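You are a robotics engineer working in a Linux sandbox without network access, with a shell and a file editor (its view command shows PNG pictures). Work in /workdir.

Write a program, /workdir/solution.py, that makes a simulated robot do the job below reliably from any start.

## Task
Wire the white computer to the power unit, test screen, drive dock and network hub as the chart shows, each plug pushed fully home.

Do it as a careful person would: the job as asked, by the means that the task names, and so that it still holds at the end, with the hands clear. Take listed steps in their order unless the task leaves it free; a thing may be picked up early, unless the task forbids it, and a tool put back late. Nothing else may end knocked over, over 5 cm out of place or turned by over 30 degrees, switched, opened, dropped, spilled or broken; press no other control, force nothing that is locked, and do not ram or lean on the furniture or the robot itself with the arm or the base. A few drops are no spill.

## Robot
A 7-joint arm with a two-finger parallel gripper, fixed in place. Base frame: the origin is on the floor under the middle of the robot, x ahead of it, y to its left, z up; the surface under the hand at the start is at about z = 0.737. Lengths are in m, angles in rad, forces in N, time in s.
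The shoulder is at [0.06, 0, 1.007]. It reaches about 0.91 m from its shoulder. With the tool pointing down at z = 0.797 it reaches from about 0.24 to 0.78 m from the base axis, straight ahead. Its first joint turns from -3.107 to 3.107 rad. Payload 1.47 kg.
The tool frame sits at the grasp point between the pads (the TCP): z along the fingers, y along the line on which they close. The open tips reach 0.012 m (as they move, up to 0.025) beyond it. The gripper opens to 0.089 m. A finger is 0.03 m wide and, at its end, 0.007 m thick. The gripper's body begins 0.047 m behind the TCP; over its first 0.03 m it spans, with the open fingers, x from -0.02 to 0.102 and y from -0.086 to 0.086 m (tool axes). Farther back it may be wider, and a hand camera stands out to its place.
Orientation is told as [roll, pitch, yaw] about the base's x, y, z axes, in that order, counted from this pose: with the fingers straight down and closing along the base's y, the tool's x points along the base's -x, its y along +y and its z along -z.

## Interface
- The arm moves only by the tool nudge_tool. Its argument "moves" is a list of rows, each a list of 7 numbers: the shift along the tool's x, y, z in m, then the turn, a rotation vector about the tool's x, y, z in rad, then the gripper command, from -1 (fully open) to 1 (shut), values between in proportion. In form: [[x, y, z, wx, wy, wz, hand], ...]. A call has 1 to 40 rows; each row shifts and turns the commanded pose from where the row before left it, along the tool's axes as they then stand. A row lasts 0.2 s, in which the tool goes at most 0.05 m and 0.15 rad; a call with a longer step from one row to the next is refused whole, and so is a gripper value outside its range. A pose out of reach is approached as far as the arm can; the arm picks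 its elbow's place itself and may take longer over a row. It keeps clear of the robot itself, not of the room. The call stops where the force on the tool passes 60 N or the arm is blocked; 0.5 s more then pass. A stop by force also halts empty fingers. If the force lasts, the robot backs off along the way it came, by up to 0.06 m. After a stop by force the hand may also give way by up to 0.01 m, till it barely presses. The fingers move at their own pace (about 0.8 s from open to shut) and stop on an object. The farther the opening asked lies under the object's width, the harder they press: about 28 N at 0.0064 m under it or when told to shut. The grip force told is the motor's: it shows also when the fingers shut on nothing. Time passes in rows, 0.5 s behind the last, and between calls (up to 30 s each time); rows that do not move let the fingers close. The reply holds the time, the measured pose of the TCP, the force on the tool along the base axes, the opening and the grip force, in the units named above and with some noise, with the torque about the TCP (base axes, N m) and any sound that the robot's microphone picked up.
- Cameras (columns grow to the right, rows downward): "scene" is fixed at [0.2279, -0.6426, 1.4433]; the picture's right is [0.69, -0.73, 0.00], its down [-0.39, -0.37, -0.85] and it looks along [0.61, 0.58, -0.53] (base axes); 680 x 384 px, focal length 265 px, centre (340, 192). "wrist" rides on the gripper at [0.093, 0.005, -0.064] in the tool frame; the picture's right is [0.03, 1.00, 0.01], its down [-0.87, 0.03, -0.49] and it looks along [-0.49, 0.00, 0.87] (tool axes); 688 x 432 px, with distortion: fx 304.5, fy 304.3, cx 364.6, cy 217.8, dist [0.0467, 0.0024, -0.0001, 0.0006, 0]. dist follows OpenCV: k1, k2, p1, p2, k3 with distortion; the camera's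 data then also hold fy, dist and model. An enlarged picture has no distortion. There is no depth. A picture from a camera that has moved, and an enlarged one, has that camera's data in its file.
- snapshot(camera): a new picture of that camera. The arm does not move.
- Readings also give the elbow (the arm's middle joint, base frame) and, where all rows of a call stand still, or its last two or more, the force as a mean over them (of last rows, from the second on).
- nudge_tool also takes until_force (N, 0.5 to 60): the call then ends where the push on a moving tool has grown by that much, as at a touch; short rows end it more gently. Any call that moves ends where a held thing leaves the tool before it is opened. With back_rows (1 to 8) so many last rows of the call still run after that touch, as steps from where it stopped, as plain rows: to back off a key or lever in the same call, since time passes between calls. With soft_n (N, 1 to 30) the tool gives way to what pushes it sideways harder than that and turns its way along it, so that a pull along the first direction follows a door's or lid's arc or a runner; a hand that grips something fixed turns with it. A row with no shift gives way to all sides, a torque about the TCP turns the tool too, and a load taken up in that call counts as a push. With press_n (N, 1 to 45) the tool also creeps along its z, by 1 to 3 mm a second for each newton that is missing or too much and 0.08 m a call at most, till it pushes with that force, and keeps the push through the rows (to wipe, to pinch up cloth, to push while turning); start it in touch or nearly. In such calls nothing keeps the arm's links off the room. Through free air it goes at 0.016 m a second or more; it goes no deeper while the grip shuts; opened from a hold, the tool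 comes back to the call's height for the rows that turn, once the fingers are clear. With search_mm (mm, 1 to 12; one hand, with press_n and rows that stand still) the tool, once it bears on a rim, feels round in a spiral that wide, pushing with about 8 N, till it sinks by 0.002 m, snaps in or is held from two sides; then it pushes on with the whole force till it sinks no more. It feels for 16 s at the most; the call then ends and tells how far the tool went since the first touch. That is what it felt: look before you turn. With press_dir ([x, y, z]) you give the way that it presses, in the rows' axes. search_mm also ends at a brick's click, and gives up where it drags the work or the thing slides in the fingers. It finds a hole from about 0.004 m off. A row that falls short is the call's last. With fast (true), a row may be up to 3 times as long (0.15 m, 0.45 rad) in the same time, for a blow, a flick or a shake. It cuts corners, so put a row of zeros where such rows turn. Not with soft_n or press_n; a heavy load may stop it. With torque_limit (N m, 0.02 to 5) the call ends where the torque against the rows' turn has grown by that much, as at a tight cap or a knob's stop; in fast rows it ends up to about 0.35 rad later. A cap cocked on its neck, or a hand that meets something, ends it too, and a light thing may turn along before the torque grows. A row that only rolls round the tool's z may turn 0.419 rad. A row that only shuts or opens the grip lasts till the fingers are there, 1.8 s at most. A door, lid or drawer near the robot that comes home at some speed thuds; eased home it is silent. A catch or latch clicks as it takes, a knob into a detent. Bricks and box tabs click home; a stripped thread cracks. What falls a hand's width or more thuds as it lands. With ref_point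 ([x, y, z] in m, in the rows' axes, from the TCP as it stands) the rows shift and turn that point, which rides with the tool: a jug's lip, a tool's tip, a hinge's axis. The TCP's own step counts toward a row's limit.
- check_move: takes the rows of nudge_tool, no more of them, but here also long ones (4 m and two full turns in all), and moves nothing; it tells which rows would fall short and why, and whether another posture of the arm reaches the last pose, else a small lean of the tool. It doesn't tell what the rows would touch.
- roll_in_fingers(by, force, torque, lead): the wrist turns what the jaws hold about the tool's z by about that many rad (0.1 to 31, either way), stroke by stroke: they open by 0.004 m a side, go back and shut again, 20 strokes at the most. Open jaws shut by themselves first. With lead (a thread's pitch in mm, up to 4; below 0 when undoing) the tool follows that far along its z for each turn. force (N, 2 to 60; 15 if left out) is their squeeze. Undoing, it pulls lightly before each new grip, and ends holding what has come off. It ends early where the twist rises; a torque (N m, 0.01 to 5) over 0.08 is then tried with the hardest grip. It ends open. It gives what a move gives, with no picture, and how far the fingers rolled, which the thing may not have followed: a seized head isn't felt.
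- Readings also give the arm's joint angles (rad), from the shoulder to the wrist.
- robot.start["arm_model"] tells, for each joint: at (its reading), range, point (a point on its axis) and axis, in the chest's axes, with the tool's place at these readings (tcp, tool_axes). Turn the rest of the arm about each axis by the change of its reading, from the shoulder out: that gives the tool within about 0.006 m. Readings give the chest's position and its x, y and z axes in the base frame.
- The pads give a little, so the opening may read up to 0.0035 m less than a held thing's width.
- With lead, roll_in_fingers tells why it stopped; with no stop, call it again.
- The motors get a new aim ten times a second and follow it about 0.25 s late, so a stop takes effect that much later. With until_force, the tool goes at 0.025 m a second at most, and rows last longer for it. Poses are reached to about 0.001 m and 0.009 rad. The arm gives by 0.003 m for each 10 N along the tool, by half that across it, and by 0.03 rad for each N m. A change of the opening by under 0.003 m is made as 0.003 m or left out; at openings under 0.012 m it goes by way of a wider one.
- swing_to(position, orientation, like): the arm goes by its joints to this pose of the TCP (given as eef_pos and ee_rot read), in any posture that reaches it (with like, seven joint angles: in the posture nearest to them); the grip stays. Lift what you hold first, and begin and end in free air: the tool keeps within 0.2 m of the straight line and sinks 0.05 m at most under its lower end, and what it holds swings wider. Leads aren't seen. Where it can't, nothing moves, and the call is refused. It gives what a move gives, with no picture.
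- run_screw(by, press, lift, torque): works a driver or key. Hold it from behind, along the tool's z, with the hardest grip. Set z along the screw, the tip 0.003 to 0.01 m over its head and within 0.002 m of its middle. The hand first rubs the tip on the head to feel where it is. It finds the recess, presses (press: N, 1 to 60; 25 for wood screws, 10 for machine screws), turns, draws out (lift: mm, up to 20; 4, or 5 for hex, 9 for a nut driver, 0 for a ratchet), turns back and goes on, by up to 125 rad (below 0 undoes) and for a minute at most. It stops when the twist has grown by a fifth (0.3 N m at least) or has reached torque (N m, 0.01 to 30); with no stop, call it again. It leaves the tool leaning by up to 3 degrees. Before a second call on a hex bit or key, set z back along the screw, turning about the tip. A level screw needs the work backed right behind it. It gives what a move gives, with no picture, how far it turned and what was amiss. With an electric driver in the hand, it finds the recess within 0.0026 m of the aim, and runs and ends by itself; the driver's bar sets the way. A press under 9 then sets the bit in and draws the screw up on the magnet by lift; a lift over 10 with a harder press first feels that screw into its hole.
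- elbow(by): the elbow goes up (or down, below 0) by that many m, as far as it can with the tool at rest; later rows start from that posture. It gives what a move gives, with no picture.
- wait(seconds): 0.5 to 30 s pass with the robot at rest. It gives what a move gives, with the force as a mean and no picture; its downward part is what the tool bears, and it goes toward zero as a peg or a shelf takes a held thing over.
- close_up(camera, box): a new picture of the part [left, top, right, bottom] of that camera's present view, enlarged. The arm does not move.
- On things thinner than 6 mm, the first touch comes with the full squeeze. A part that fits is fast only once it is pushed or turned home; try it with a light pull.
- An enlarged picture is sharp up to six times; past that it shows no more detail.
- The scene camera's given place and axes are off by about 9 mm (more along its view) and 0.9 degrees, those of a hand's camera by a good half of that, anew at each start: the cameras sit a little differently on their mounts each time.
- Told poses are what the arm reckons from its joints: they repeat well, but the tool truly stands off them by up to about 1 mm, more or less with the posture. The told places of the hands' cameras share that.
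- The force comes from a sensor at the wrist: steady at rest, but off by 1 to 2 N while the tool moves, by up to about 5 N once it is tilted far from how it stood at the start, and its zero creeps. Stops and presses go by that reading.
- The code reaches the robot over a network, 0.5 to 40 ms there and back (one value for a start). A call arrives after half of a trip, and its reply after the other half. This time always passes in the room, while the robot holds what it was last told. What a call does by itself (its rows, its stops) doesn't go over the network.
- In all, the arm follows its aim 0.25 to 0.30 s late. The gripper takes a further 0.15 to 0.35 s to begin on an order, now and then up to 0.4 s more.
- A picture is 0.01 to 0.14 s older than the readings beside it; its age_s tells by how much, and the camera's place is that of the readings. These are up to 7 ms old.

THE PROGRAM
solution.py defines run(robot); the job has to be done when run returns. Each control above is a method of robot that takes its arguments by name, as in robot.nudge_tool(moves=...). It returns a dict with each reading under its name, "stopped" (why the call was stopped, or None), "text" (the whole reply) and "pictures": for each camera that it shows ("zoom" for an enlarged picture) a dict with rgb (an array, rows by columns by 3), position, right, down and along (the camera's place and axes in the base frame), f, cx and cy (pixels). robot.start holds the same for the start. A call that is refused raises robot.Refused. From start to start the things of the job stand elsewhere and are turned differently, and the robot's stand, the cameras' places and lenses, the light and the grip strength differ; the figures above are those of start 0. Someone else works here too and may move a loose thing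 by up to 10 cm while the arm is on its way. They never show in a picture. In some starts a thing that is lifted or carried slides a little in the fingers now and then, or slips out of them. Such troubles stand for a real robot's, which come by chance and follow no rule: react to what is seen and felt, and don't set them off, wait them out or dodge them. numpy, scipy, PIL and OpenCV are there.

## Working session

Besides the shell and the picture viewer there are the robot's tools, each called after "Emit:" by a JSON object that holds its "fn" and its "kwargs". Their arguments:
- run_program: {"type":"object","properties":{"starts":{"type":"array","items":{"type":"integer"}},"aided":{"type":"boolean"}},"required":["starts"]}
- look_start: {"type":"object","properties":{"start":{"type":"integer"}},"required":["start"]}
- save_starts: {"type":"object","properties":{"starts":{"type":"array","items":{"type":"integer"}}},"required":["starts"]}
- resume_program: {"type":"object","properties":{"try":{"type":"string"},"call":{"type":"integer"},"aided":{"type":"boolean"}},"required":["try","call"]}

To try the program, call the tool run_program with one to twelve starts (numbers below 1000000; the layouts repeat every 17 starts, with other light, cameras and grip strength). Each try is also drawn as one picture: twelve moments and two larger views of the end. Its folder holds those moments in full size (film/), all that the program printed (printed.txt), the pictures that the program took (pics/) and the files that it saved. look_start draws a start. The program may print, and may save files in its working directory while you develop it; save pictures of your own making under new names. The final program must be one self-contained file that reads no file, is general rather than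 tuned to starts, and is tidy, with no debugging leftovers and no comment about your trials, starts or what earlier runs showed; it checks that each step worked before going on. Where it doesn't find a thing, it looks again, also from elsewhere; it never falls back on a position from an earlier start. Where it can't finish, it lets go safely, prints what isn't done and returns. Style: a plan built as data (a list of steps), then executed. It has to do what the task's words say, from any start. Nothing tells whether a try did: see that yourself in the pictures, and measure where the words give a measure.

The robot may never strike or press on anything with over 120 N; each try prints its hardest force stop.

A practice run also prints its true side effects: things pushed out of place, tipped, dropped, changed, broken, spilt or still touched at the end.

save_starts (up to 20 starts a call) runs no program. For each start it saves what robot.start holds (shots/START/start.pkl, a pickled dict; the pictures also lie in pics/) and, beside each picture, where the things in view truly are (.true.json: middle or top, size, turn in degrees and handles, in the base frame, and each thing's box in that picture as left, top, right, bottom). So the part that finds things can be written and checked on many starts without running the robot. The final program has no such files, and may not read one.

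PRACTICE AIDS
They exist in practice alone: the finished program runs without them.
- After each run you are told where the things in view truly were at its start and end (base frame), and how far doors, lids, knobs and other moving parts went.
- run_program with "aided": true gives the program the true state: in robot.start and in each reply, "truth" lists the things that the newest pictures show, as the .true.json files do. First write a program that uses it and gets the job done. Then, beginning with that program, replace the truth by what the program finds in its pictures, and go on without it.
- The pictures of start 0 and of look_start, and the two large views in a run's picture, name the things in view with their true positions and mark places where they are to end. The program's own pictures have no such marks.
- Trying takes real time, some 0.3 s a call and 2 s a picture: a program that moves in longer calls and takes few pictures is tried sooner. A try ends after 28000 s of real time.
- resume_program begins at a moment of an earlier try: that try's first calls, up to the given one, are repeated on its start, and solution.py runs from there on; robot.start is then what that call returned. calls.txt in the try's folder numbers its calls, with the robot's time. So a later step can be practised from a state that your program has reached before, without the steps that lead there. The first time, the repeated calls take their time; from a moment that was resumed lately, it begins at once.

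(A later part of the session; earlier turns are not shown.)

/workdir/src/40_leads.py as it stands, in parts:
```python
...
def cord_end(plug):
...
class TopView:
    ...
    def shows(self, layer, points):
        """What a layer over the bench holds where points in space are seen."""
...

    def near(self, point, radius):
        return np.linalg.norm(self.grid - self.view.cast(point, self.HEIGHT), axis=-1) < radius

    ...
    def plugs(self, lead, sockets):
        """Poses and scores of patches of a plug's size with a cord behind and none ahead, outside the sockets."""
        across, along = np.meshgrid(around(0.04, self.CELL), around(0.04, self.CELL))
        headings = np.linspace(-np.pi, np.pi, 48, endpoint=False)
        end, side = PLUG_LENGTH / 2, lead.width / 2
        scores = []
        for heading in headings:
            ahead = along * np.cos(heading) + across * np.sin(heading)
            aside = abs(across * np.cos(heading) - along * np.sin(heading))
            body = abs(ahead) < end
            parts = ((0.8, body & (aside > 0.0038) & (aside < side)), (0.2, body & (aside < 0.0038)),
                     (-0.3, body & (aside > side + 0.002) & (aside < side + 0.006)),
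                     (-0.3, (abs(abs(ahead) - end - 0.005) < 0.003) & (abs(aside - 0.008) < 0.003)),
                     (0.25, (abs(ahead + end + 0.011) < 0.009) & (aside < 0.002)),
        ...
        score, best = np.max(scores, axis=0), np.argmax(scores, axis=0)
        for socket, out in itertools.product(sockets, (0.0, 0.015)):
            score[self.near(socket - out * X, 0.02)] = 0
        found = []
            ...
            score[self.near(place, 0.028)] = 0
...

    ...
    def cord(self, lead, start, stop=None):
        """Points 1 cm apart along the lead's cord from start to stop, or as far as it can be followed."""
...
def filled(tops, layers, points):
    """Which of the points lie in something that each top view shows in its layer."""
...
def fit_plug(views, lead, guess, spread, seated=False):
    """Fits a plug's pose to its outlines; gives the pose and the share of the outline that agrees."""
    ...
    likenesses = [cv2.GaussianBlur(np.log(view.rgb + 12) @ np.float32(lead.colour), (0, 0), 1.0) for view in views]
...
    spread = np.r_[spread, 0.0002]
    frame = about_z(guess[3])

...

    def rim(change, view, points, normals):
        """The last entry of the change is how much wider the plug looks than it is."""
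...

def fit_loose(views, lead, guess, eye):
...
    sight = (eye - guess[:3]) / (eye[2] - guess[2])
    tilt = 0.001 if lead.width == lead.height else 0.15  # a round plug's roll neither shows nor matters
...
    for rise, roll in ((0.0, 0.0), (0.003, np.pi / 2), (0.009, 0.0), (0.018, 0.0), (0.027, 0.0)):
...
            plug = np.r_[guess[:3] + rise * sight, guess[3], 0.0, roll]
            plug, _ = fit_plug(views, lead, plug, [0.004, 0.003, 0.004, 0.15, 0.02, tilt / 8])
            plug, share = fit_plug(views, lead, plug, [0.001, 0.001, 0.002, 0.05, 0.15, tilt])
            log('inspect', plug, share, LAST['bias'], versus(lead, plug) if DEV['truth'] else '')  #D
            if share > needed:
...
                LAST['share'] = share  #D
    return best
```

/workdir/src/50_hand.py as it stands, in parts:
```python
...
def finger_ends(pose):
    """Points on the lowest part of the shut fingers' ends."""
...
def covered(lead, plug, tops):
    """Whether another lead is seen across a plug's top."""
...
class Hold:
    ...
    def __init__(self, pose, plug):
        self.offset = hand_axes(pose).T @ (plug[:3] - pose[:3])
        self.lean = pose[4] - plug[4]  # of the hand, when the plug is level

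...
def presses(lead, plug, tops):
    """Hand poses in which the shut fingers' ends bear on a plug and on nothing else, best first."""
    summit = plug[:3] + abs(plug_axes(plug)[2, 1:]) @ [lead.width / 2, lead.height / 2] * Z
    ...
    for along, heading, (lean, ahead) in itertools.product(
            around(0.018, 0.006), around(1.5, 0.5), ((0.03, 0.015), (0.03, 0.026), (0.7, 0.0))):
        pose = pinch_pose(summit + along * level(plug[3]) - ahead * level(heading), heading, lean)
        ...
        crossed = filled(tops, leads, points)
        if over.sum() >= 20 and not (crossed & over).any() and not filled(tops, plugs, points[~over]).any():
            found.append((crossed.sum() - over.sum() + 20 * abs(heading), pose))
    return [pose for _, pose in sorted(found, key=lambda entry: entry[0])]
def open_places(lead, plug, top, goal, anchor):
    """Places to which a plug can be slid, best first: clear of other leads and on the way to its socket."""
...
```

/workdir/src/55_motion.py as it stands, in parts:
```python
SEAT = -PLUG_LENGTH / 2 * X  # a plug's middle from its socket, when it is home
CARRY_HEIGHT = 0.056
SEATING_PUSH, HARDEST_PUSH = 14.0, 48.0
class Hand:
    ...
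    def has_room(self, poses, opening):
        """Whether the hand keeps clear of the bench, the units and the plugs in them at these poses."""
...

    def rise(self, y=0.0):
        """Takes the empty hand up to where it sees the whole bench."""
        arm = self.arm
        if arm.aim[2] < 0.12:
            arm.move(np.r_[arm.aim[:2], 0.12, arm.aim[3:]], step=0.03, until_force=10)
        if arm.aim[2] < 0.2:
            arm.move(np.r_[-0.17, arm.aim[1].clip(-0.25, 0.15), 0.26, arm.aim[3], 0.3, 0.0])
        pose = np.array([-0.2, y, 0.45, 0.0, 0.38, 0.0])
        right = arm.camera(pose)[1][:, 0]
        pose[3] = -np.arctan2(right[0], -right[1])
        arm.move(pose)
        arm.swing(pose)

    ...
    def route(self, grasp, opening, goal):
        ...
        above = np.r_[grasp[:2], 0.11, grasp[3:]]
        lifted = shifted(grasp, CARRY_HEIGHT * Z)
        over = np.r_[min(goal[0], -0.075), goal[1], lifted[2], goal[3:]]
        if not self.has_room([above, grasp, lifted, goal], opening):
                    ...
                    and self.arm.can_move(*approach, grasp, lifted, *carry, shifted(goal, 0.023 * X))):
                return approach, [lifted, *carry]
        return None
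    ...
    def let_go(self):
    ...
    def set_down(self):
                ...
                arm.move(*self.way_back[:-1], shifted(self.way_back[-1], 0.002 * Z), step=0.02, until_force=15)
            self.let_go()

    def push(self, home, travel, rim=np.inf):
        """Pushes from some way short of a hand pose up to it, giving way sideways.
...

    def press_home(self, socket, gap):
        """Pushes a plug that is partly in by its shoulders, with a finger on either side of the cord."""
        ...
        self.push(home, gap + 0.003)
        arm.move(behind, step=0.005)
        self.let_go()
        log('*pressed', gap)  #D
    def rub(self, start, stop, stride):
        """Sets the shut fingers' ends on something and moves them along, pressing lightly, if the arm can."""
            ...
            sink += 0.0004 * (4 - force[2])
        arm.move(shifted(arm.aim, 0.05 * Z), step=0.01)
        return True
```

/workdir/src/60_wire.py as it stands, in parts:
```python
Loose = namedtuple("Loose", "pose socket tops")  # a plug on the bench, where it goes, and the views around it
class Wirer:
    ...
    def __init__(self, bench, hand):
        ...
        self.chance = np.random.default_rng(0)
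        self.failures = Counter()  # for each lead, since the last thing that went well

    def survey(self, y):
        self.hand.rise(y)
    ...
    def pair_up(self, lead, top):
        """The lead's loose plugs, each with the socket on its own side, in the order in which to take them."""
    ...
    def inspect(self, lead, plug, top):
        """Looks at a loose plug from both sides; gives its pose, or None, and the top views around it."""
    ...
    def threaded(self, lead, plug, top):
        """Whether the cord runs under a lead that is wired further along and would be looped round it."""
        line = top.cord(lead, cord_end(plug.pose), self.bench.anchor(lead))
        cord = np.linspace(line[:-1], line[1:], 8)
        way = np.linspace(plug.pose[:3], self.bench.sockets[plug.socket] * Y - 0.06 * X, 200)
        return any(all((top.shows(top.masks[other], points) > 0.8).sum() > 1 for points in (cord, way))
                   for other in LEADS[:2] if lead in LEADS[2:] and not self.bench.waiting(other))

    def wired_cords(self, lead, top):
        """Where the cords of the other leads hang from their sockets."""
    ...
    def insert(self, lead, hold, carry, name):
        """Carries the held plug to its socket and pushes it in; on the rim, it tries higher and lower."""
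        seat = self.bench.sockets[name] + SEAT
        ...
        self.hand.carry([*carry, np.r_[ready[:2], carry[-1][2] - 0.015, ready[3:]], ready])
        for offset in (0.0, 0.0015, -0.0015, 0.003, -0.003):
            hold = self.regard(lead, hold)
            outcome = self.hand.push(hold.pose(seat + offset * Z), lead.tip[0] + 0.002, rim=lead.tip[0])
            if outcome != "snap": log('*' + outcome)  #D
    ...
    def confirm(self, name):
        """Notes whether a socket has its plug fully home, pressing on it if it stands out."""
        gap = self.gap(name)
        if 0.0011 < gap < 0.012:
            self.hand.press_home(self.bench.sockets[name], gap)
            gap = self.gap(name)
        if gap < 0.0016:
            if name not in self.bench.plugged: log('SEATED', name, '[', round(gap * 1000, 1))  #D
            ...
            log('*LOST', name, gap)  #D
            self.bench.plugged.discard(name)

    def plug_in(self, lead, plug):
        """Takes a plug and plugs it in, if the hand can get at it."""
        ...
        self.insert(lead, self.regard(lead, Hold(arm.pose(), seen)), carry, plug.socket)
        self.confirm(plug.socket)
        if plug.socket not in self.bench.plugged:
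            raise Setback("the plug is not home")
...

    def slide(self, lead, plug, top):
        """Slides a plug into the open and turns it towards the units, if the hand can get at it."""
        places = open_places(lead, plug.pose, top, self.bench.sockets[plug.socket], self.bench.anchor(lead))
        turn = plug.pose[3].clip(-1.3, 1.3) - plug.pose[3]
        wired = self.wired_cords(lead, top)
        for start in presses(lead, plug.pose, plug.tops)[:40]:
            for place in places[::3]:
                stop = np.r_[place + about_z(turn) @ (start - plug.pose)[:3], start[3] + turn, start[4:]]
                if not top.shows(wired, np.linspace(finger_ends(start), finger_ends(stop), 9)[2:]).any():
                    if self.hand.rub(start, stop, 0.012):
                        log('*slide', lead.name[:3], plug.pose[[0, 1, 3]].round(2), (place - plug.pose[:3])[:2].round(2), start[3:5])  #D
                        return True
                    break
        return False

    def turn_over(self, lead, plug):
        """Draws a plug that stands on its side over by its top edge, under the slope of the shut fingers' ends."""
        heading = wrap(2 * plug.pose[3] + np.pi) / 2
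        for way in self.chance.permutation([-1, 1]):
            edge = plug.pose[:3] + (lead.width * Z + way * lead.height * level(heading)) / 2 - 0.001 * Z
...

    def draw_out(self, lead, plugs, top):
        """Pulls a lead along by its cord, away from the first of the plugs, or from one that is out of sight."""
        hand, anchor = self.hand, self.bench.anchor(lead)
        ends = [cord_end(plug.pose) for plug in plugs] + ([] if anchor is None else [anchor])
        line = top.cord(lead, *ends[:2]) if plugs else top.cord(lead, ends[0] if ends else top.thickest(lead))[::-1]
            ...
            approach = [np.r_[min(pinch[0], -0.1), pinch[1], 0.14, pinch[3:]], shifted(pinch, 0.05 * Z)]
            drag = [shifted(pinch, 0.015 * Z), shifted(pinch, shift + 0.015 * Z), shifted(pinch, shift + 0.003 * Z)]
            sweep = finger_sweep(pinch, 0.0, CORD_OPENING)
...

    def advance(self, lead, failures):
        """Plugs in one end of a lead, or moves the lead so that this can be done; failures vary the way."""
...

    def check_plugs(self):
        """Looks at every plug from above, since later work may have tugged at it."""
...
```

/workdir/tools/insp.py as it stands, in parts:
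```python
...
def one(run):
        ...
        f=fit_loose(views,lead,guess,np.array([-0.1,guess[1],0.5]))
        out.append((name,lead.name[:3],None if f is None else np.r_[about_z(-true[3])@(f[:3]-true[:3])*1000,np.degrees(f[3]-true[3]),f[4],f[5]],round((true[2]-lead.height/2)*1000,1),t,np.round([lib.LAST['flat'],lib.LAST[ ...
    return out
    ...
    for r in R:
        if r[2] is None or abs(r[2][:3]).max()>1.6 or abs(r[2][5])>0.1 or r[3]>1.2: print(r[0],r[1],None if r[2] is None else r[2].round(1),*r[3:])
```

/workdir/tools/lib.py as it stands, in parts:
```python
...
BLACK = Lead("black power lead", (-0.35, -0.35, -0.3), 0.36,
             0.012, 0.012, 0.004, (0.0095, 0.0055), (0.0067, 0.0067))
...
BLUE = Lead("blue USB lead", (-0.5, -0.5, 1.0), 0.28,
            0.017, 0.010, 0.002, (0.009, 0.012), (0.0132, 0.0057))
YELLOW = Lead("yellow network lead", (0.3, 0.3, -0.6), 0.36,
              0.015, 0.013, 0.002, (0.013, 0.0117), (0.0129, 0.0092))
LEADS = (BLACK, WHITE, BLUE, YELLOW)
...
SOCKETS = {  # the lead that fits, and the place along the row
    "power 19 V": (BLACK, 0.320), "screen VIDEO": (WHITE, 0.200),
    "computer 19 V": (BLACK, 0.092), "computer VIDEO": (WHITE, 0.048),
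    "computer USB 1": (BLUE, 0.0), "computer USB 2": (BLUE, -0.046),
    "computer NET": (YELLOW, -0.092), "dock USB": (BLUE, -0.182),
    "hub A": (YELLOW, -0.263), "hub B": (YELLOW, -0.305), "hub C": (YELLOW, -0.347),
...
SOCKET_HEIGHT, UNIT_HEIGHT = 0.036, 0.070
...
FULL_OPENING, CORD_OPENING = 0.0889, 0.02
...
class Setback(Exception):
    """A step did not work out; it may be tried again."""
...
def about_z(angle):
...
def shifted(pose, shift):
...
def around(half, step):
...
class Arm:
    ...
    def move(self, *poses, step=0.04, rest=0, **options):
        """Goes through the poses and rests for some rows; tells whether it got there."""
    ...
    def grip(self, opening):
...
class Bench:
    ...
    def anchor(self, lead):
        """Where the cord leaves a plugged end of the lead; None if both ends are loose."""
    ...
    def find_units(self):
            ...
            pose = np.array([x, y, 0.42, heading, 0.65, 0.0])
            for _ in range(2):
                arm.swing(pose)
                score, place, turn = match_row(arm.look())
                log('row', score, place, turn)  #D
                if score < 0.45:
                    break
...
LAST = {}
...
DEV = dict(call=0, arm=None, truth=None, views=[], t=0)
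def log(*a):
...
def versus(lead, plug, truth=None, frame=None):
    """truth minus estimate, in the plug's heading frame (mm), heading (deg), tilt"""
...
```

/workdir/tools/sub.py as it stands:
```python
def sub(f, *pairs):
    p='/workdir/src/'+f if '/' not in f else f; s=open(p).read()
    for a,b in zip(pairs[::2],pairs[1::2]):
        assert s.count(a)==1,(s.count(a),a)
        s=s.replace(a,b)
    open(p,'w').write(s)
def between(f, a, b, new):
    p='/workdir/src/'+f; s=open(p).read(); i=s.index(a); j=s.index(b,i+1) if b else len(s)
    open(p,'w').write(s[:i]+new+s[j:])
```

```bash
cd /workdir && cat > /tmp/e.py <<'E'
from sub import *
sub('40_leads.py','''    likenesses = [image.clip(np.percentile(image, 25) - 0.1) for image in likenesses]  # hides other leads' edges
''','''    if lead in (BLUE, YELLOW):  # the edge between the bench and a lead of the opposite colour must not count
        likenesses = [image.clip(np.median(image) - 0.1) for image in likenesses]
''')
between('40_leads.py','def fit_loose',None,'''def fit_loose(views, lead, guess, eye):
    """The pose of a plug that lies flat, is tilted or hangs along the line of sight from the eye; or None."""
    sight = (eye - guess[:3]) / (eye[2] - guess[2])
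    tilt = 0.001 if lead.width == lead.height else 0.15  # a round plug's roll neither shows nor matters
    flat, share = fit_plug(views, lead, guess, [0.004, 0.003, 0.00006, 0.15, 0.005, 0.001])
    log('inspect', flat, share, LAST['bias'], versus(lead, flat) if DEV['truth'] else ''); LAST['share'] = LAST['flat'] = share  #D
    best, needed = flat if share > 0.4 else None, max(share + 0.12, 0.4)
    for rise, roll in ((0.0, 0.0), (0.003, np.pi / 2), (0.009, 0.0), (0.018, 0.0), (0.027, 0.0)):
        if needed < 1.0 and not (roll and lead.width == lead.height):
            plug = np.r_[guess[:3] + rise * sight, guess[3], 0.0, roll]
            plug, _ = fit_plug(views, lead, plug, [0.004, 0.003, 0.004, 0.15, 0.02, tilt / 8])
            plug, share = fit_plug(views, lead, plug, [0.001, 0.001, 0.002, 0.05, 0.15, tilt])
            log('inspect', plug, share, LAST['bias'], versus(lead, plug) if DEV['truth'] else '')  #D
            if share > needed:
                best, needed = plug, share + 0.12
                LAST['share'] = share  #D
    return best
''')
sub('/workdir/tools/insp.py',"lib.LAST.get('share')))","np.round([lib.LAST['flat'],lib.LAST['share']],2)))","r[3:5],round(r[5] or 0,2))","*r[3:])","or abs(r[2][5])>0.1:","or abs(r[2][5])>0.1 or r[3]>1.2:")
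E
tools/py /tmp/e.py;  OMP_NUM_THREADS=1 tools/py tools/insp.py 'runs/01[89]_*' > /tmp/b.txt; sed -E 's/ +/ /g' /tmp/b.txt
```

```text
bla 32 med [ 0.11 -0.07 0.14 0.16 -0. 0. ] sd [0.52 0.55 1.18 0.31 0.01 0. ]
whi 43 med [ 0.08 0.05 0.04 -0.11 -0. 0. ] sd [0.69 0.6 0.62 0.29 0. 0. ]
blu 113 med [-0.03 0.24 -0.41 0.12 0. 0. ] sd [0.45 0.38 0.35 0.23 0.01 0.02]
yel 27 med [-0.11 -0.02 0.04 -0.11 0. 0. ] sd [0.52 0.45 0.53 0.28 0. 0.03]
018s0@33 bla [ 0.1 0.5 2.2 -0.3 -0. 0. ] -0.3 90 [0.75 0.97]
018s1@33 bla [0.9 0.1 2.5 0.1 0. 0. ] -0.2 90 [0.77 0.91]
018s1@69 bla [ 0.1 -0.4 2.3 0.5 -0. -0. ] -0.2 90 [0.63 0.86]
018s1@111 whi [-0.3 0.4 -0.3 -0.4 -0. 0.2] 2.3 90 [0.57 1. ]
018s1@134 whi [-0.3 0.3 0.7 0.5 -0. 0.2] 2.3 90 [0.54 1. ]
018s1@156 whi [-0.3 0.6 0.7 0.2 0. 0.2] 2.3 90 [0.57 1. ]
018s1@178 whi [-0.2 0.5 0.7 0.5 -0. 0.2] 1.3 90 [0.55 0.93]
018s1@201 whi [ 0. 0.2 1.6 0.3 -0. 0.2] 1.3 90 [0.54 1. ]
018s1@223 whi [ 0.2 0.2 0.8 0.4 -0. 0.2] 1.3 89 [0.56 1. ]
018s1@242 whi [ 0.1 0.3 1.1 0.4 -0. 0.1] 1.3 89 [0.55 1. ]
018s10@69 bla [ 0.3 0.1 3.2 -0.4 -0. -0. ] -1.3 90 [0.76 0.96]
018s10@104 whi [-0.5 0.3 1.7 0.2 0. -0. ] -1.8 90 [0.78 0.78]
018s10@108 whi [ 0.7 0.1 1.7 -0.4 -0. -0. ] -1.8 90 [0.94 0.94]
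018s10@142 whi [-0.1 0. 1.7 -0. -0. -0. ] -1.8 90 [0.81 0.81]
018s10@332 yel [-0.5 -0.5 1.7 -0.3 -0. 0. ] -1.8 90 [0.98 0.98]
018s2@333 yel [ 0.2 0.3 -0.6 1.1 0.1 -0.1] 23.7 97 [0.21 0.73]
018s2@347 yel None 19.7 89 [0.1 0.1]
018s2@365 yel [ 0.4 1.4 0.2 -0.9 -0. -1.1] 23.7 91 [0.14 0.87]
018s2@379 yel [ 0.9 0.7 -1.6 0.2 -0. 0. ] 1.7 86 [0.87 0.87]
018s3@32 bla [-0.3 0.5 2.2 0.2 -0. 0. ] 0.1 90 [0.82 0.95]
018s7@360 yel [-0.2 0. -0.7 -1.3 -0.1 -0.3] 12.9 86 [0.42 0.92]
018s7@378 yel [ 0. 0.1 -0.8 -2.4 -0.1 -0.3] 11.9 84 [0.47 0.95]
018s7@397 yel [-0.3 0.7 -0.6 -2.3 -0.1 -0.2] 10.9 84 [0.44 0.9 ]
018s7@411 yel [ 0.1 0.4 -0.7 -4.8 -0.1 -0.1] 9.9 81 [0.45 0.78]
018s7@430 yel [ 0.3 -0.1 -1. -3.4 -0.1 -0.3] 9.9 82 [0.47 0.96]
018s7@449 yel [ 0.1 -0. -0.1 -1.9 -0.2 -0.3] 7.9 81 [0.48 0.96]
018s7@464 yel [ 0.1 -0.1 -0.8 -3.2 -0.2 -0.3] 7.9 80 [0.49 0.93]
018s8@33 bla [-0. -0.2 1.3 0.3 -0. 0. ] 1.4 90 [0.82 0.98]
018s8@74 bla [ 0.2 -0.6 -1.3 -0.4 -0. -0. ] 1.4 90 [0.74 0.74]
018s8@112 whi [-0.4 0.3 -1.7 -0. -0. 0. ] 1.9 90 [0.97 0.97]
018s8@151 whi [ 0.3 -0.5 -1.7 -0.3 0. -0. ] 1.9 90 [0.99 0.99]
018s8@190 blu [ 0.2 -0.4 -1.1 -0.1 0. 0.1] 1.4 90 [0.83 1. ]
018s8@194 blu [ 0.1 0.3 -0.5 -0.4 0. -0.1] 1.4 90 [0.7 1. ]
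018s8@212 blu [ 0.5 -0.5 0.1 -0.5 0. -0. ] 1.4 90 [0.65 0.99]
018s8@249 blu [-0.5 0.5 -1.4 -0.4 0. 0. ] 1.4 90 [1. 1.]
018s8@287 yel [-0.1 -0.4 -0.5 0.2 0. 0. ] 1.9 90 [0.83 0.99]
019s1@33 bla [-0.3 -1.3 2.3 -0. -0. 0. ] -0.6 90 [0.76 0.94]
019s1@115 whi [ 0.6 0.4 -0.8 -0.3 0. 0.2] 1.9 90 [0.79 1. ]
019s1@154 whi [ 0.1 -1.6 0.9 -0.2 0. 0. ] -1.1 90 [1. 1.]
019s10@195 whi [ 5.2 1.5 -14.9 0.3 -0. 1.6] 31.0 90 [0.09 0.41]
019s10@227 whi [ 5.2 1.3 0. 0.4 -0. -0. ] 31.0 90 [0.09 0.51]
019s10@313 blu [-0.6 -1.4 -0.2 0.4 -0. 0. ] 1.5 87 [0.69 0.96]
019s10@450 whi [ 4.3 1.4 -0.4 0.4 -0. -0. ] 31.0 90 [0.16 0.53]
019s13@32 bla [ 0.5 -0.2 2.6 0.5 -0. 0. ] -0.1 90 [0.68 1. ]
019s13@72 bla [ 0.5 0.1 2.1 -0.2 -0. -0. ] -0.1 90 [0.62 1. ]
019s13@262 yel [ 0. -0.6 0.4 -0.4 -0. -0.1] 0.4 90 [0.85 1. ]
019s2@360 yel [-0.3 0.2 -0.1 3.6 0.1 -0.3] 25.6 96 [0.24 0.89]
019s2@378 yel [ 1.3 1.1 1.6 -0.7 -0.1 -0.2] 19.6 85 [0. 0.81]
019s2@401 yel [-0.2 0. -1.1 -2.2 -0.1 -0.3] 8.6 83 [0.51 0.84]
019s3@32 bla [ 0.2 0.3 1.6 0.3 -0. 0. ] 0.4 90 [0.8 0.94]
019s5@33 bla [ 0.2 -0.2 2.1 -0.3 -0. 0. ] -0.3 90 [0.75 0.93]
019s5@268 blu [-0.3 0.6 1.1 0.1 0. 0.2] -0.3 90 [0.72 0.86]
019s5@389 blu [ 0.2 0.8 -1. -0.4 0. -0.2] 1.7 90 [0.81 0.94]
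019s5@428 blu [ 0.1 0.5 -0.3 -0.8 0.2 0.1] 25.7 103 [0.41 0.86]
019s5@558 yel [-0.6 0.3 0.5 -0.2 0. -0.1] 0.2 90 [0.82 1. ]
019s5@616 yel [-0.7 -0.2 0.3 0.4 -0. 0. ] 30.2 89 [0.41 0.99]
019s5@636 yel [ 0.2 0.4 -0.3 -0.3 -0. 0. ] 30.2 88 [0.42 1. ]
019s5@661 yel [-0.4 0.2 0.1 0.4 0. 0. ] 28.2 93 [0.22 1. ]
019s5@682 yel [-0.4 0.3 0.5 -0.2 -0. 0. ] 30.2 88 [0.41 0.87]
019s5@703 yel [ 1.5 -5.6 -19.6 0.2 -0. 0.2] 30.2 88 [0.42 0.55]
019s5@727 yel [ 0.3 -0.2 -0.9 0.8 0.2 -0. ] 24.2 102 [0.08 0.86]
019s5@748 yel [-0.4 0.7 0.3 1. 0.2 -0. ] 25.2 99 [0.39 0.94]
019s7@111 whi [-1.9 -0.6 0.6 -0.2 -0. 0. ] -0.6 90 [0.94 0.94]
019s7@115 whi [ 2.1 0.5 0.5 -0. -0. -0. ] -0.6 90 [0.9 0.9]
019s7@153 whi [-1.8 -1.6 0.5 -0.5 -0. 0. ] -0.6 90 [1. 1.]
019s7@192 blu [ 1.6 0.3 0.1 -0.2 0. -0. ] -0.1 90 [0.98 0.98]
019s7@230 blu [-1.8 -1.2 -0.9 -0.3 0. 0. ] -0.1 90 [0.74 0.87]
019s7@326 yel [-1.7 -0.6 -0.6 -0.2 0. 0. ] -0.6 90 [0.72 1. ]
019s8@114 whi [ 0.1 0.7 -1.5 0.1 -0. 0. ] 1.5 90 [0.98 0.98]
019s8@154 whi [ 0.7 -0.6 -1.4 -0.5 0. -0. ] 1.5 90 [0.99 0.99]
019s8@296 yel [-0.3 0.9 -1.4 0.2 0. 0. ] 1.5 90 [1. 1.]
019s8@367 yel [ 0.4 -1.1 -1.4 0.1 0. -0. ] 1.5 90 [0.95 0.95]
```

```bash
cd /workdir && cat > /tmp/e.py <<'E'
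from sub import *
sub('40_leads.py','''            if share > needed:
                best, needed = plug, share + 0.12''','''            if share > needed and (lead != BLACK or plug[2] > flat[2] + 0.004):  # its shadow seems to raise it
                best, needed = plug, share + 0.12''')
sub('50_hand.py','''(plug[:3] - pose[:3])
        self.lean''','''(plug[:3] - pose[:3]) * [1, 0.4, 1]  # the fingers centre it
        self.lean''')
between('55_motion.py','    def push(','    def press_home','''    def push(self, home, travel, entering=False):
        """Pushes from some way short of a hand pose up to it, giving way sideways.

        Tells how it ended: with a snap, stuck, or, for a plug that is only entering, on the socket's rim.
        """
        arm = self.arm
        arm.aim = arm.pose()
        arm.move(shifted(home, -travel * X), step=0.004, rest=2)
        idle, start = arm.force(), arm.pose()
        change, drift, outcome = np.r_[0.004 * X, 0, 0, 0], np.zeros(3), "stuck"
        shorts = [np.inf, np.inf]
        for _ in range(40):
            moved = arm.move(arm.aim + change, step=0.0025, rest=2)
            pose, force = arm.pose(), arm.force() - idle
            log('push', ((pose - home)[:3] * 1000).round(1), force.round(1), (pose - home)[3:].round(3), arm.reading.get("heard"))  #D
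            short = home[0] - pose[0]
            enough = SEATING_PUSH if outcome == "snap" or short < 0 else HARDEST_PUSH
            if "snap" in arm.reading["text"]:
                outcome = "snap"
            elif entering and -force[0] > 13 and short > max(0.0052, shorts[-2] - 0.0006):
                outcome = "rim"
            if outcome == "rim" or not moved or -force[0] > enough or short < -0.0025:
                break
            shorts.append(short)
            give = 0.0003 * force * (Y + Z)
            drift += 0.3 * give
            change = np.r_[0.002 * X + give + drift, 0.5 * (start - pose)[3:]]
        arm.move(np.r_[pose[:3] + 0.001 * X, home[3:]], step=0.005, rest=2)
        return outcome

''')
sub('55_motion.py','''        arm.move(behind, step=0.005)
        self.let_go()''','''        self.let_go()''')
sub('60_wire.py','''on the rim, it tries higher and lower''','''on the rim, it tries places around''',
'''        for offset in (0.0, 0.0015, -0.0015, 0.003, -0.003):''','''        for offset in (0 * Z, Z, -Z, -Y, Y, 2 * Z, -2 * Z):''',
'''hold.pose(seat + offset * Z), lead.tip[0] + 0.002, rim=lead.tip[0])''','''hold.pose(seat + 0.0015 * offset), lead.tip[0] + 0.002, entering=True)''')
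E
tools/py /tmp/e.py; python3 tools/summ.py runs/019_start3 | cut -c1-1300; YR=-.43,.1 tools/py tools/tops.py 3 510 runs/019_start3:270-480
```

```text
019_start3: @33 high -.2; @37 !!black the fingers did not close on the right thing; @52 high -.2; @56 !!black the fingers did not close on the right thing; @83 slide bla [-.19 .19 2.54] [-.01 .03] [. .03]; OK(power 19 V 15N/11 -1.0); OK(c 19 V 16N/11 -.5); OK(c VIDEO 17N/10 -.5); @246 high ; OK(screen VIDEO 14N/10 -.2); @284 no grasp; @288 covered; @291 !!blue the fingers did not come down on the plug; @302 no grasp; @306 covered; @309 !!blue the fingers did not come down on the plug; @324 covered; @327 !!blue the fingers did not come down on the plug; @338 no grasp; @342 covered; @345 !!blue the fingers did not come down on the plug; @356 no grasp; @360 covered; @363 !!blue the fingers did not come down on the plug; @378 covered; @381 !!blue the fingers did not come down on the plug; @392 no grasp; @396 covered; @399 !!blue the fingers did not come down on the plug; @410 no grasp; @414 covered; @417 !!blue the fingers did not come down on the plug; @432 covered; @435 !!blue the fingers did not come down on the plug; @446 no grasp; @450 covered; @453 !!blue the fingers did not come down on the plug; OK(hub B 15N/10 -.5); OK(c NET 14N/10 -.4); @559 no grasp; @563 covered; @566 !!blue the fingers did not come down on the plug; @581 covered; @584 !!blue the fingers did not come down
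```

View /workdir/view/m.png

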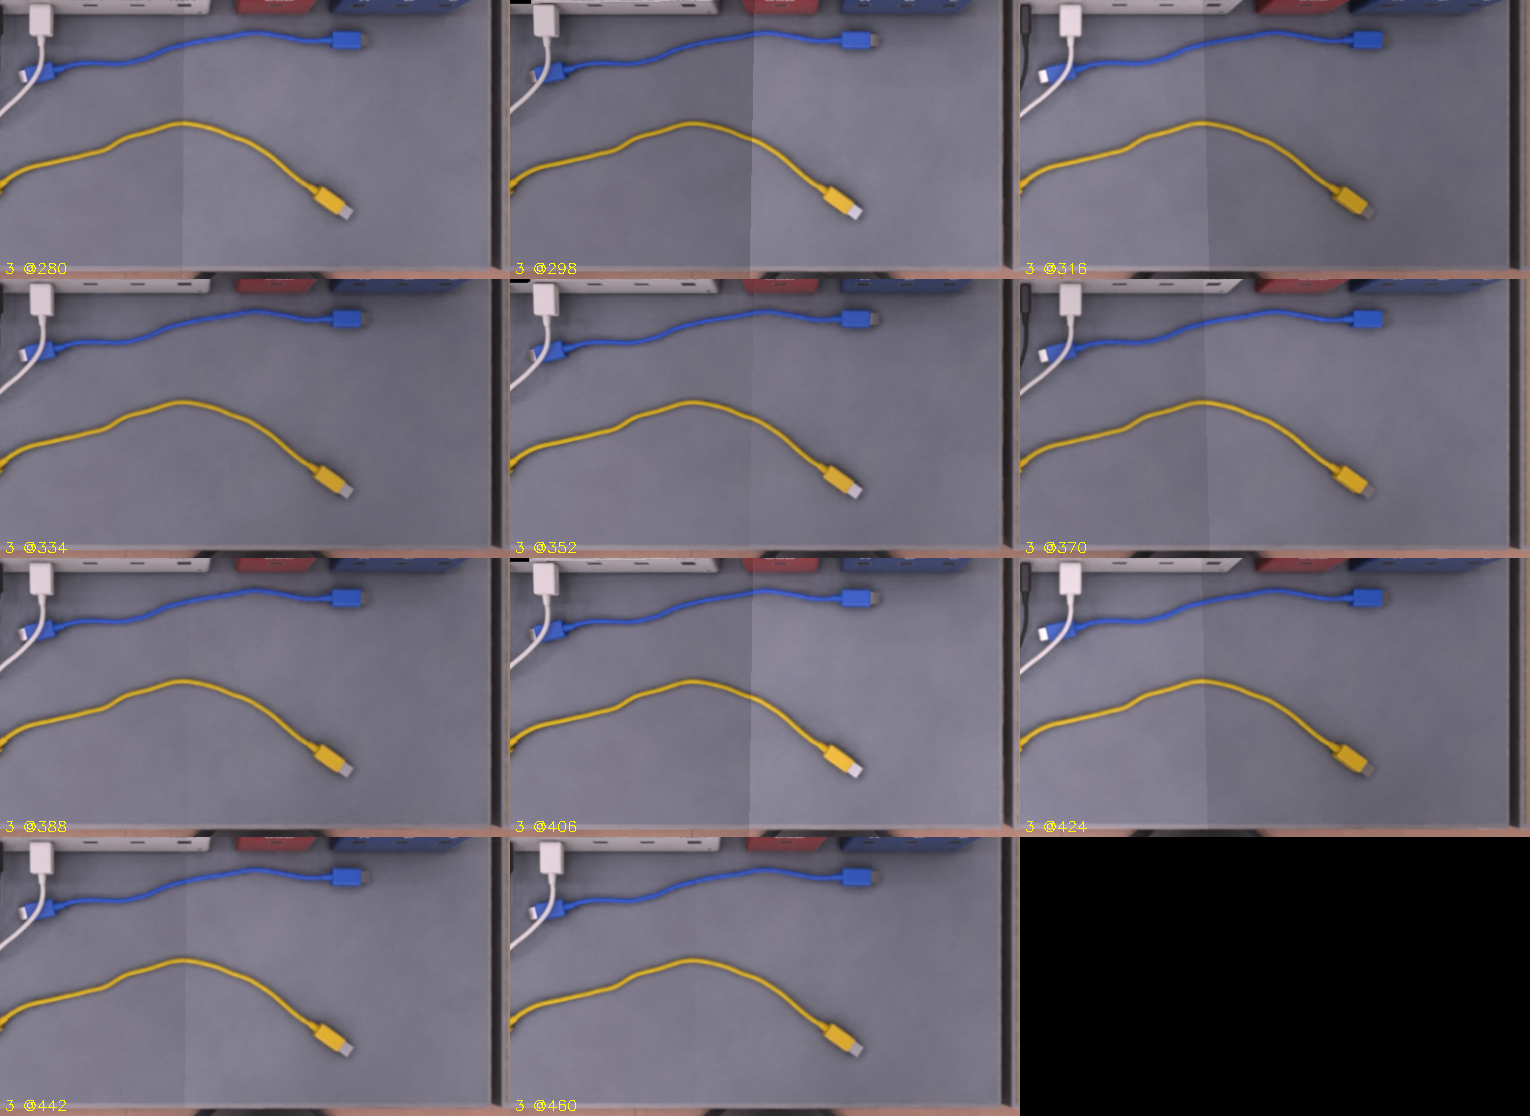

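```bash
cd /workdir && W=230 tools/lg runs/019_start3 284 291 xxx | grep -v "hover\|inspect"; grep -n "^291\|^ *291" runs/019_start3/calls.txt | cut -c1-400; tools/lg runs/019_start3 33 37 xxx | cut -c1-140
```

```text
284 *no grasp
288 *covered
290 mv reach [-.0617 .0576 .0949 -.5026 .0311 -.0014] err [-.3 -.1 -.2] F [.1 .5 -.3] w .0 q [-2.1 -.7 2.5 1.6 .4 1. .8] 
291 mv rub [-.0608 .057 .0558 -.5027 .0332 -.0014] err [.6 -.7 16.7] F [-.4 -. 2.] w .0 q [-2.1 -.8 2.5 1.6 .5 .9 .8] STOP stopped in row 6: the force on the tool changed by as much as was aske 
291 SETBACK blue USB lead the fingers did not come down on the plug
291:291 368.9 s nudge_tool
33 *high -.2
34 mv reach [-.179 .1791 .0714 2.5336 .7958 -.2014] err [.3 . -.5] F [-1.9 -.1 .4] w .0176 q [-.3 1.3 1.3 1.6 -.5 1. -1.7] 
35 hover [-. .0007 -. -.0043 -.0001 .0003] .6154
36 mv close_on [-.1796 .1799 .0329 2.5323 .8023 -.2074] err [-.2 .1 1.] F [-1.9 -.2 1.] w .0176 q [-.3 1.4 1.2 1.6 -.5 1. -1.8] 
37 mv grip [-.1796 .18 .033 2.5323 .8023 -.2074] err [-.1 .2 1.1] F [-1.9 -.2 1.] w .0132 q [-.3 1.4 1.2 1.6 -.5 1. -1.8] 
37 SETBACK black power lead the fingers did not close on the right thing
```

```bash
cd /workdir && ls -d runs/*start9 runs/*start12 | tr '\n' ' '; python3 tools/summ.py runs/019_start2 | cut -c1-1100; YR=-.25,.4 tools/py tools/tops.py 3 510 runs/019_start2:30,70,110,360,378,400 runs/019_start7:30,110,330
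```

```text
runs/013_start12 runs/013_start9 runs/014_start12 runs/015_start12 runs/015_start9 019_start2: @34 high -.2; OK(power 19 V 18N/12 -.9); @74 high .2; OK(c 19 V 20N/12 -.5); @131 rim; @141 rim; OK(screen VIDEO 18N/23 -.4); @170 covered; @172 drag whi 4 [-.169 .151] [-.02 .07]; OK(c VIDEO 18N/11 -.4); OK(dock USB 18N/10 -.1); @265 covered; @266 drag blu 3 [-.106 .005] [-.05 -.05]; OK(c USB 2 17N/9 -.5); OK(hub B 19N/11 .5); @361 high -.3; @365 STOP grip:row 1: the held thing left the tool; the command; @365 !!yellow the fingers did not close on the right thing; @379 high -.26; @387 STOP carry:row 2: force; @387 !!yellow the lead was caught or lost on the way; @408 rub caught; @409 slide yel [-.08 .05 1.44] [-.12 -.1 ] [-1. .03]; @410 STOP rise:row 2: force; @411 STOP rise:row 3: the force on the tool passed its limit at; @419 covered; @420 drag yel 22 [-.087 -.196] [-.01 -.07]; OK(c NET 18N/11 -.4); @478 LOST computer VIDEO inf; @489 STOP rise:None; OK(c VIDEO 17N/10 -.4); @546 STOP rise:None
```

View /workdir/view/m.png

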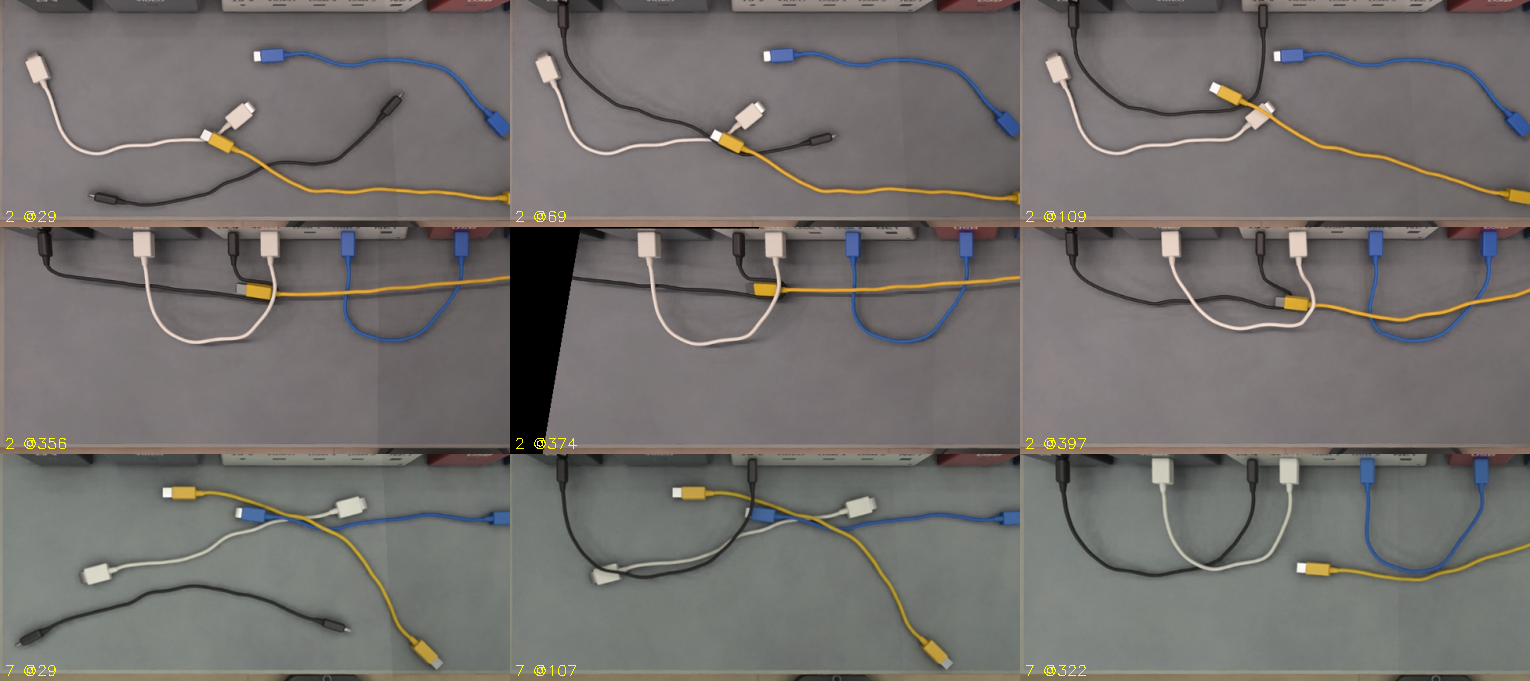

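```bash
cd /workdir && python3 tools/summ.py runs/019_start10 runs/019_start8 | sed -E 's/; @[0-9]+ (no plug|roll [0-9.]+|!!white the lead cannot be got at)//g' | cut -c1-800; tools/py tools/tops.py 3 510 runs/019_start10:30,110,150,165,190,470 runs/019_start8:290,335,365
```

```text
019_start10: @34 high .21; OK(power 19 V 14N/10 -.8); @73 high .21; OK(c 19 V 17N/11 -.4); @112 covered; @117 high ; OK(c VIDEO 15N/10 -.2); @155 covered; @156 drag whi 6 [-.163 .198] [-.02 -.07]; @165 STOP rise:None; @185 !!white the plug is no longer where it was; @204 no grasp; @216 !!white the plug is no longer where it was; @236 no grasp; @248 !!white the plug is no longer where it was; OK(dock USB 16N/9 .1); @295 covered; @296 drag blu 2 [-.068 .02 ] [-.04 -.06]; @314 high ; OK(c USB 2 18N/9 -.4); OK(hub B 18N/11 .4); OK(c NET 18N/11 .3); @442 STOP rise:None; @460 drag whi 3 [-.235 .151] [ .04 -.05]; OK(screen VIDEO 15N/10 -.3); @528 STOP rise:None
019_start8: OK(power 19 V 20N/13 -.3); @76 high .17; OK(c 19 V 15N/10 -.3); @115 high ; OK(screen VIDEO 15N/11 -.4); OK(c VIDEO 16N/10 -.1); @192 no grasp; @196 no grasp; @207 slide blu [-.05 -.31 -1.69] [-.05 .03] [1.5 .03]; OK(dock USB 20N/10 -.6); OK(c USB 2 22N/10 -.5); OK(c NET 16N/12 -.4); @339 !!yellow the plug is no longer where it was; @351 drag yel 4 [-.257 -.304] [.06 .07]; OK(hub B 16N/10 -1.0); @419 STOP rise:None
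```

View /workdir/view/m.png

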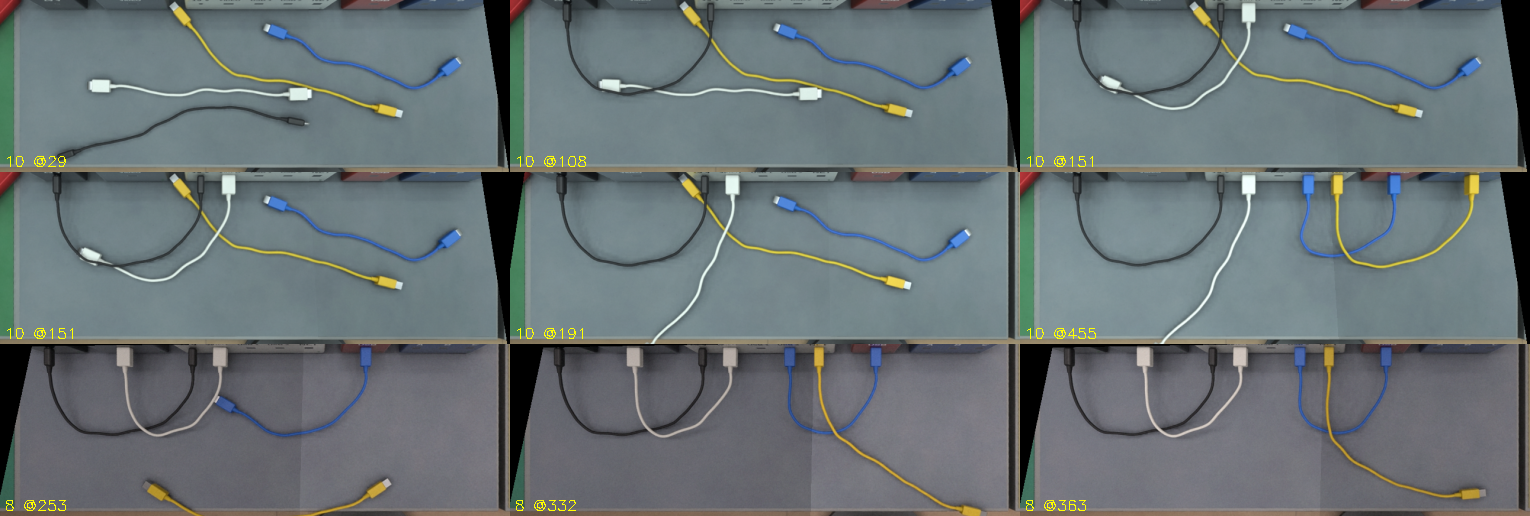

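```bash
cd /workdir && grep -h "mv grip" runs/018*/log.txt runs/019*/log.txt | grep -o " w 0.0[0-2][0-9]*" | sort | uniq -c | awk '$3<0.0235{printf "%s:%s ", $3*1000,$1}'; cat > /tmp/e.py <<'E'
from sub import *
sub('40_leads.py','''        for socket, out in itertools.product(sockets, (0.0, 0.015)):
            score[self.near(socket - out * X, 0.02)] = 0''','''        for socket, out, down in itertools.product(sockets, (0.0, 0.015), (0.0, SOCKET_HEIGHT)):
            score[self.near(socket - out * X - down * Z, 0.02)] = 0''',
'flat if share > 0.4 else None, max(share + 0.12, 0.4)','flat if share > 0.5 else None, max(share + 0.12, 0.62)')
sub('50_hand.py','around(1.5, 0.5), ((0.03, 0.015), (0.03, 0.026), (0.7, 0.0))):','around(1.5, 0.25), ((0.03, 0.015), (0.03, 0.026), (0.7, 0.0))):',
'''        if over.sum() >= 20 and not (crossed & over).any() and not filled(tops, plugs, points[~over]).any():
            found.append((crossed.sum() - over.sum() + 20 * abs(heading), pose))''',
'''        if (over.sum() >= 20 and not (crossed & over).any() and not filled(tops, plugs, points[~over]).any()
                and not filled(tops, leads, np.linspace(points + 0.004 * Z, points + 0.03 * Z, 7)).any()):
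            found.append((crossed.sum() - over.sum() + 20 * abs(heading) + 50 * lean, pose))''',
'''bear on a plug and on nothing else''','''come down on a plug and on nothing else''')
between('55_motion.py','    def rise(','        if arm.aim[2] < 0.2:','''    def rise(self, y=0.0):
        """Takes the empty hand up to where it sees the whole bench; a cord that holds it back is shed first."""
        arm = self.arm
        start = arm.aim
        for limit, opening in ((8, 0.045), (8, 0.07), (15, FULL_OPENING), (40, FULL_OPENING)):
            if start[2] < 0.15:
                arm.move(np.r_[start[:2], 0.15, start[3:]], step=0.03, until_force=limit)
            if start[2] >= 0.15 or not arm.reading["stopped"]:
                break
            arm.move(start)
            arm.grip(opening)
''')
sub('55_motion.py','''        lifted = shifted(grasp, CARRY_HEIGHT * Z)
''','''        freed = shifted(grasp, -0.015 * X if grasp[2] > 0.045 else 0.01 * Z)  # a raised plug may stick in a socket
        lifted = np.r_[freed[:2], CARRY_HEIGHT, freed[3:]]
''','CARRY_HEIGHT = 0.056','CARRY_HEIGHT = 0.085','return approach, [lifted, *carry]','return approach, [freed, lifted, *carry]',
'''        arm.move(shifted(arm.aim, 0.05 * Z), step=0.01)
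        return True''','''        arm.move(shifted(arm.aim, 0.02 * Z), step=0.01)
        arm.opening = 0.03
        return True''')
between('60_wire.py','    def slide(','    def turn_over','''    def slide(self, lead, plug, top):
        """Slides a plug into the open and turns it towards the units, if the hand can get at it."""
        if plug.pose[2] > 0.016:
            return False
        places = open_places(lead, plug.pose, top, self.bench.sockets[plug.socket], self.bench.anchor(lead))
        turn = plug.pose[3].clip(-1.3, 1.3) - plug.pose[3]
        wired = self.wired_cords(lead, top)
        starts = [pose for pose in presses(lead, plug.pose, plug.tops) if self.hand.has_room([pose], 0.0)]
        for start in np.roll(starts, -self.chance.integers(4 * self.failures[lead] + 1), axis=0)[:30]:
            for place in places[::3]:
                stop = np.r_[place + about_z(turn) @ (start - plug.pose)[:3], start[3] + turn, start[4:]]
                if not top.shows(wired, np.linspace(finger_ends(start), finger_ends(stop), 9)[2:]).any():
                    if self.hand.rub(start, stop, 0.012):
                        log('*slide', lead.name[:3], plug.pose[[0, 1, 3]].round(2), (place - plug.pose[:3])[:2].round(2), start[3:5])  #D
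                        return True
                    break
        return False

''')
sub('60_wire.py','def draw_out(self, lead, plugs, top):','def draw_out(self, lead, plugs, top, lift=0.015):',
'drag = [shifted(pinch, 0.015 * Z), shifted(pinch, shift + 0.015 * Z), shifted(pinch, shift + 0.003 * Z)]','drag = [shifted(pinch, lift * Z), shifted(pinch, shift + lift * Z), shifted(pinch, shift + 0.002 * Z)]',
'[cord_end(plug.pose) for plug in plugs]','[cord_end(plug) for plug in plugs]')
between('60_wire.py','    def advance(','    def check_plugs','''    def clear_riders(self, lead, top):
        """Lifts a later lead off the wired cords, where this lead would pin it; tells whether there was one."""
        bench = self.bench
        for wired, rider in itertools.product(filter(bench.is_wired, LEADS), LEADS[LEADS.index(lead) + 1:]):
            line = top.cord(wired, *[cord_end(np.r_[bench.sockets[name] + SEAT, 0, 0, 0]) for name in bench.chart[wired]])
            if bench.anchor(rider) is None and self.lifts[rider] < 3 and top.crosses(rider, line):
                self.lifts[rider] += 1
                plugs = sorted((plug for plug, _ in top.plugs(rider, [])), key=lambda plug: -plug[1])
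                log('*rider')  #D
                if plugs and self.draw_out(rider, plugs, top, lift=0.035):
                    return True
        return False

    def advance(self, lead):
        """Plugs in one end of a lead, or moves a lead so that this can be done; failures vary the way."""
        bench, failures = self.bench, self.failures[lead]
        side = np.sign(sum(SOCKETS[name][1] for name in bench.chart[lead]))
        top = self.survey(side * (0.1, 0.2, -0.05)[failures % 3])
        if self.clear_riders(lead, top):
            return True
        awkward, buried = [], []
        for guess, name in self.pair_up(lead, top):
            pose, tops = self.inspect(lead, guess, top)
            if pose is None:
                log('*no plug')  #D
                continue
            if np.linalg.norm(pose[:3] - bench.sockets[name] - SEAT) < 0.01 and self.confirm(name):
                return True
            plug = Loose(pose, name, tops)
            if covered(lead, pose, tops) or self.threaded(lead, plug, top):
                log('*covered' if covered(lead, pose, tops) else '*threaded')  #D
                buried.append(plug)
            elif failures % 3 < 2 and abs(pose[5]) < 0.5 and self.plug_in(lead, plug):
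                return True
            else:
                if abs(pose[5]) > 0.5: log('*roll', pose[5])  #D
                awkward.append(plug)
        remedies = [*(partial(self.turn_over, lead, plug) for plug in awkward if abs(plug.pose[5]) > 1.0),
                    *(partial(self.slide, lead, plug, top) for plug in awkward),
                    partial(self.draw_out, lead, [plug.pose for plug in buried + awkward], top),
                    *(partial(self.slide, lead, plug, top) for plug in buried)]
        if failures > 2:
            self.chance.shuffle(remedies)
        return any(remedy() for remedy in remedies)

    def work_on(self, lead):
        self.bench.checked = advanced = False
        try:
            advanced = self.advance(lead)
        finally:
            self.failures[lead] = 0 if advanced else self.failures[lead] + 1
        if not advanced:
            raise Setback("the lead cannot be got at")

''')
sub('60_wire.py','''went well
''','''went well
        self.lifts = Counter()  # how often each lead was lifted off the others
''','''            self.bench.plugged.discard(name)
''','''            self.bench.plugged.discard(name)
        return name in self.bench.plugged
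''','''        self.confirm(plug.socket)
        if plug.socket not in self.bench.plugged:''','''        if not self.confirm(plug.socket):''',
'''        cord = np.linspace(line[:-1], line[1:], 8)
        way = np.linspace(plug.pose[:3], self.bench.sockets[plug.socket] * Y - 0.06 * X, 200)
        return any(all((top.shows(top.masks[other], points) > 0.8).sum() > 1 for points in (cord, way))
''','''        way = np.linspace(plug.pose[:3], self.bench.sockets[plug.socket] * Y - 0.06 * X, 25)
        return any(top.crosses(other, line) and top.crosses(other, way)
''','''"""Notes whether a socket''','''"""Notes and tells whether a socket''','''        if 0.0011 < gap < 0.012:
            self.hand.press_home(self.bench.sockets[name], gap)
            gap = self.gap(name)
''','''        for _ in range(2):
            if 0.0011 < gap < 0.012:
                self.hand.press_home(self.bench.sockets[name], gap)
                gap = self.gap(name)
''')
sub('40_leads.py','''    def near(self''','''    def crosses(self, lead, line):
        """Whether a lead is seen on top anywhere along a line of points."""
        return (self.shows(self.masks[lead], np.linspace(line[:-1], line[1:], 8)) > 0.8).sum() > 1

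    def near(self''')
E
tools/py /tmp/e.py; python3 tools/build.py dev
```

```text
2.7:1 3.3:7 3.5:2 3.6:3 3.7:1 8:1 8.1:1 11.8:4 11.9:8 12:8 12.1:3 12.2:2 12.3:4 12.4:2 12.8:1 13.2:2 14.7:9 14.8:8 15:2 15.1:1 15.2:7 15.3:8 15.4:1 15.7:1 16.1:1 16.4:1 16.6:4 16.7:1 16.8:11 16.9:2 17:2 17.1:7 17.2:5 17.7:1 20.6:6 20.7:5 20.8:6 20.9:3 21.1:5 21.2:2 21.3:4 21.5:1 22:1 22.4:4 1392 lines
```

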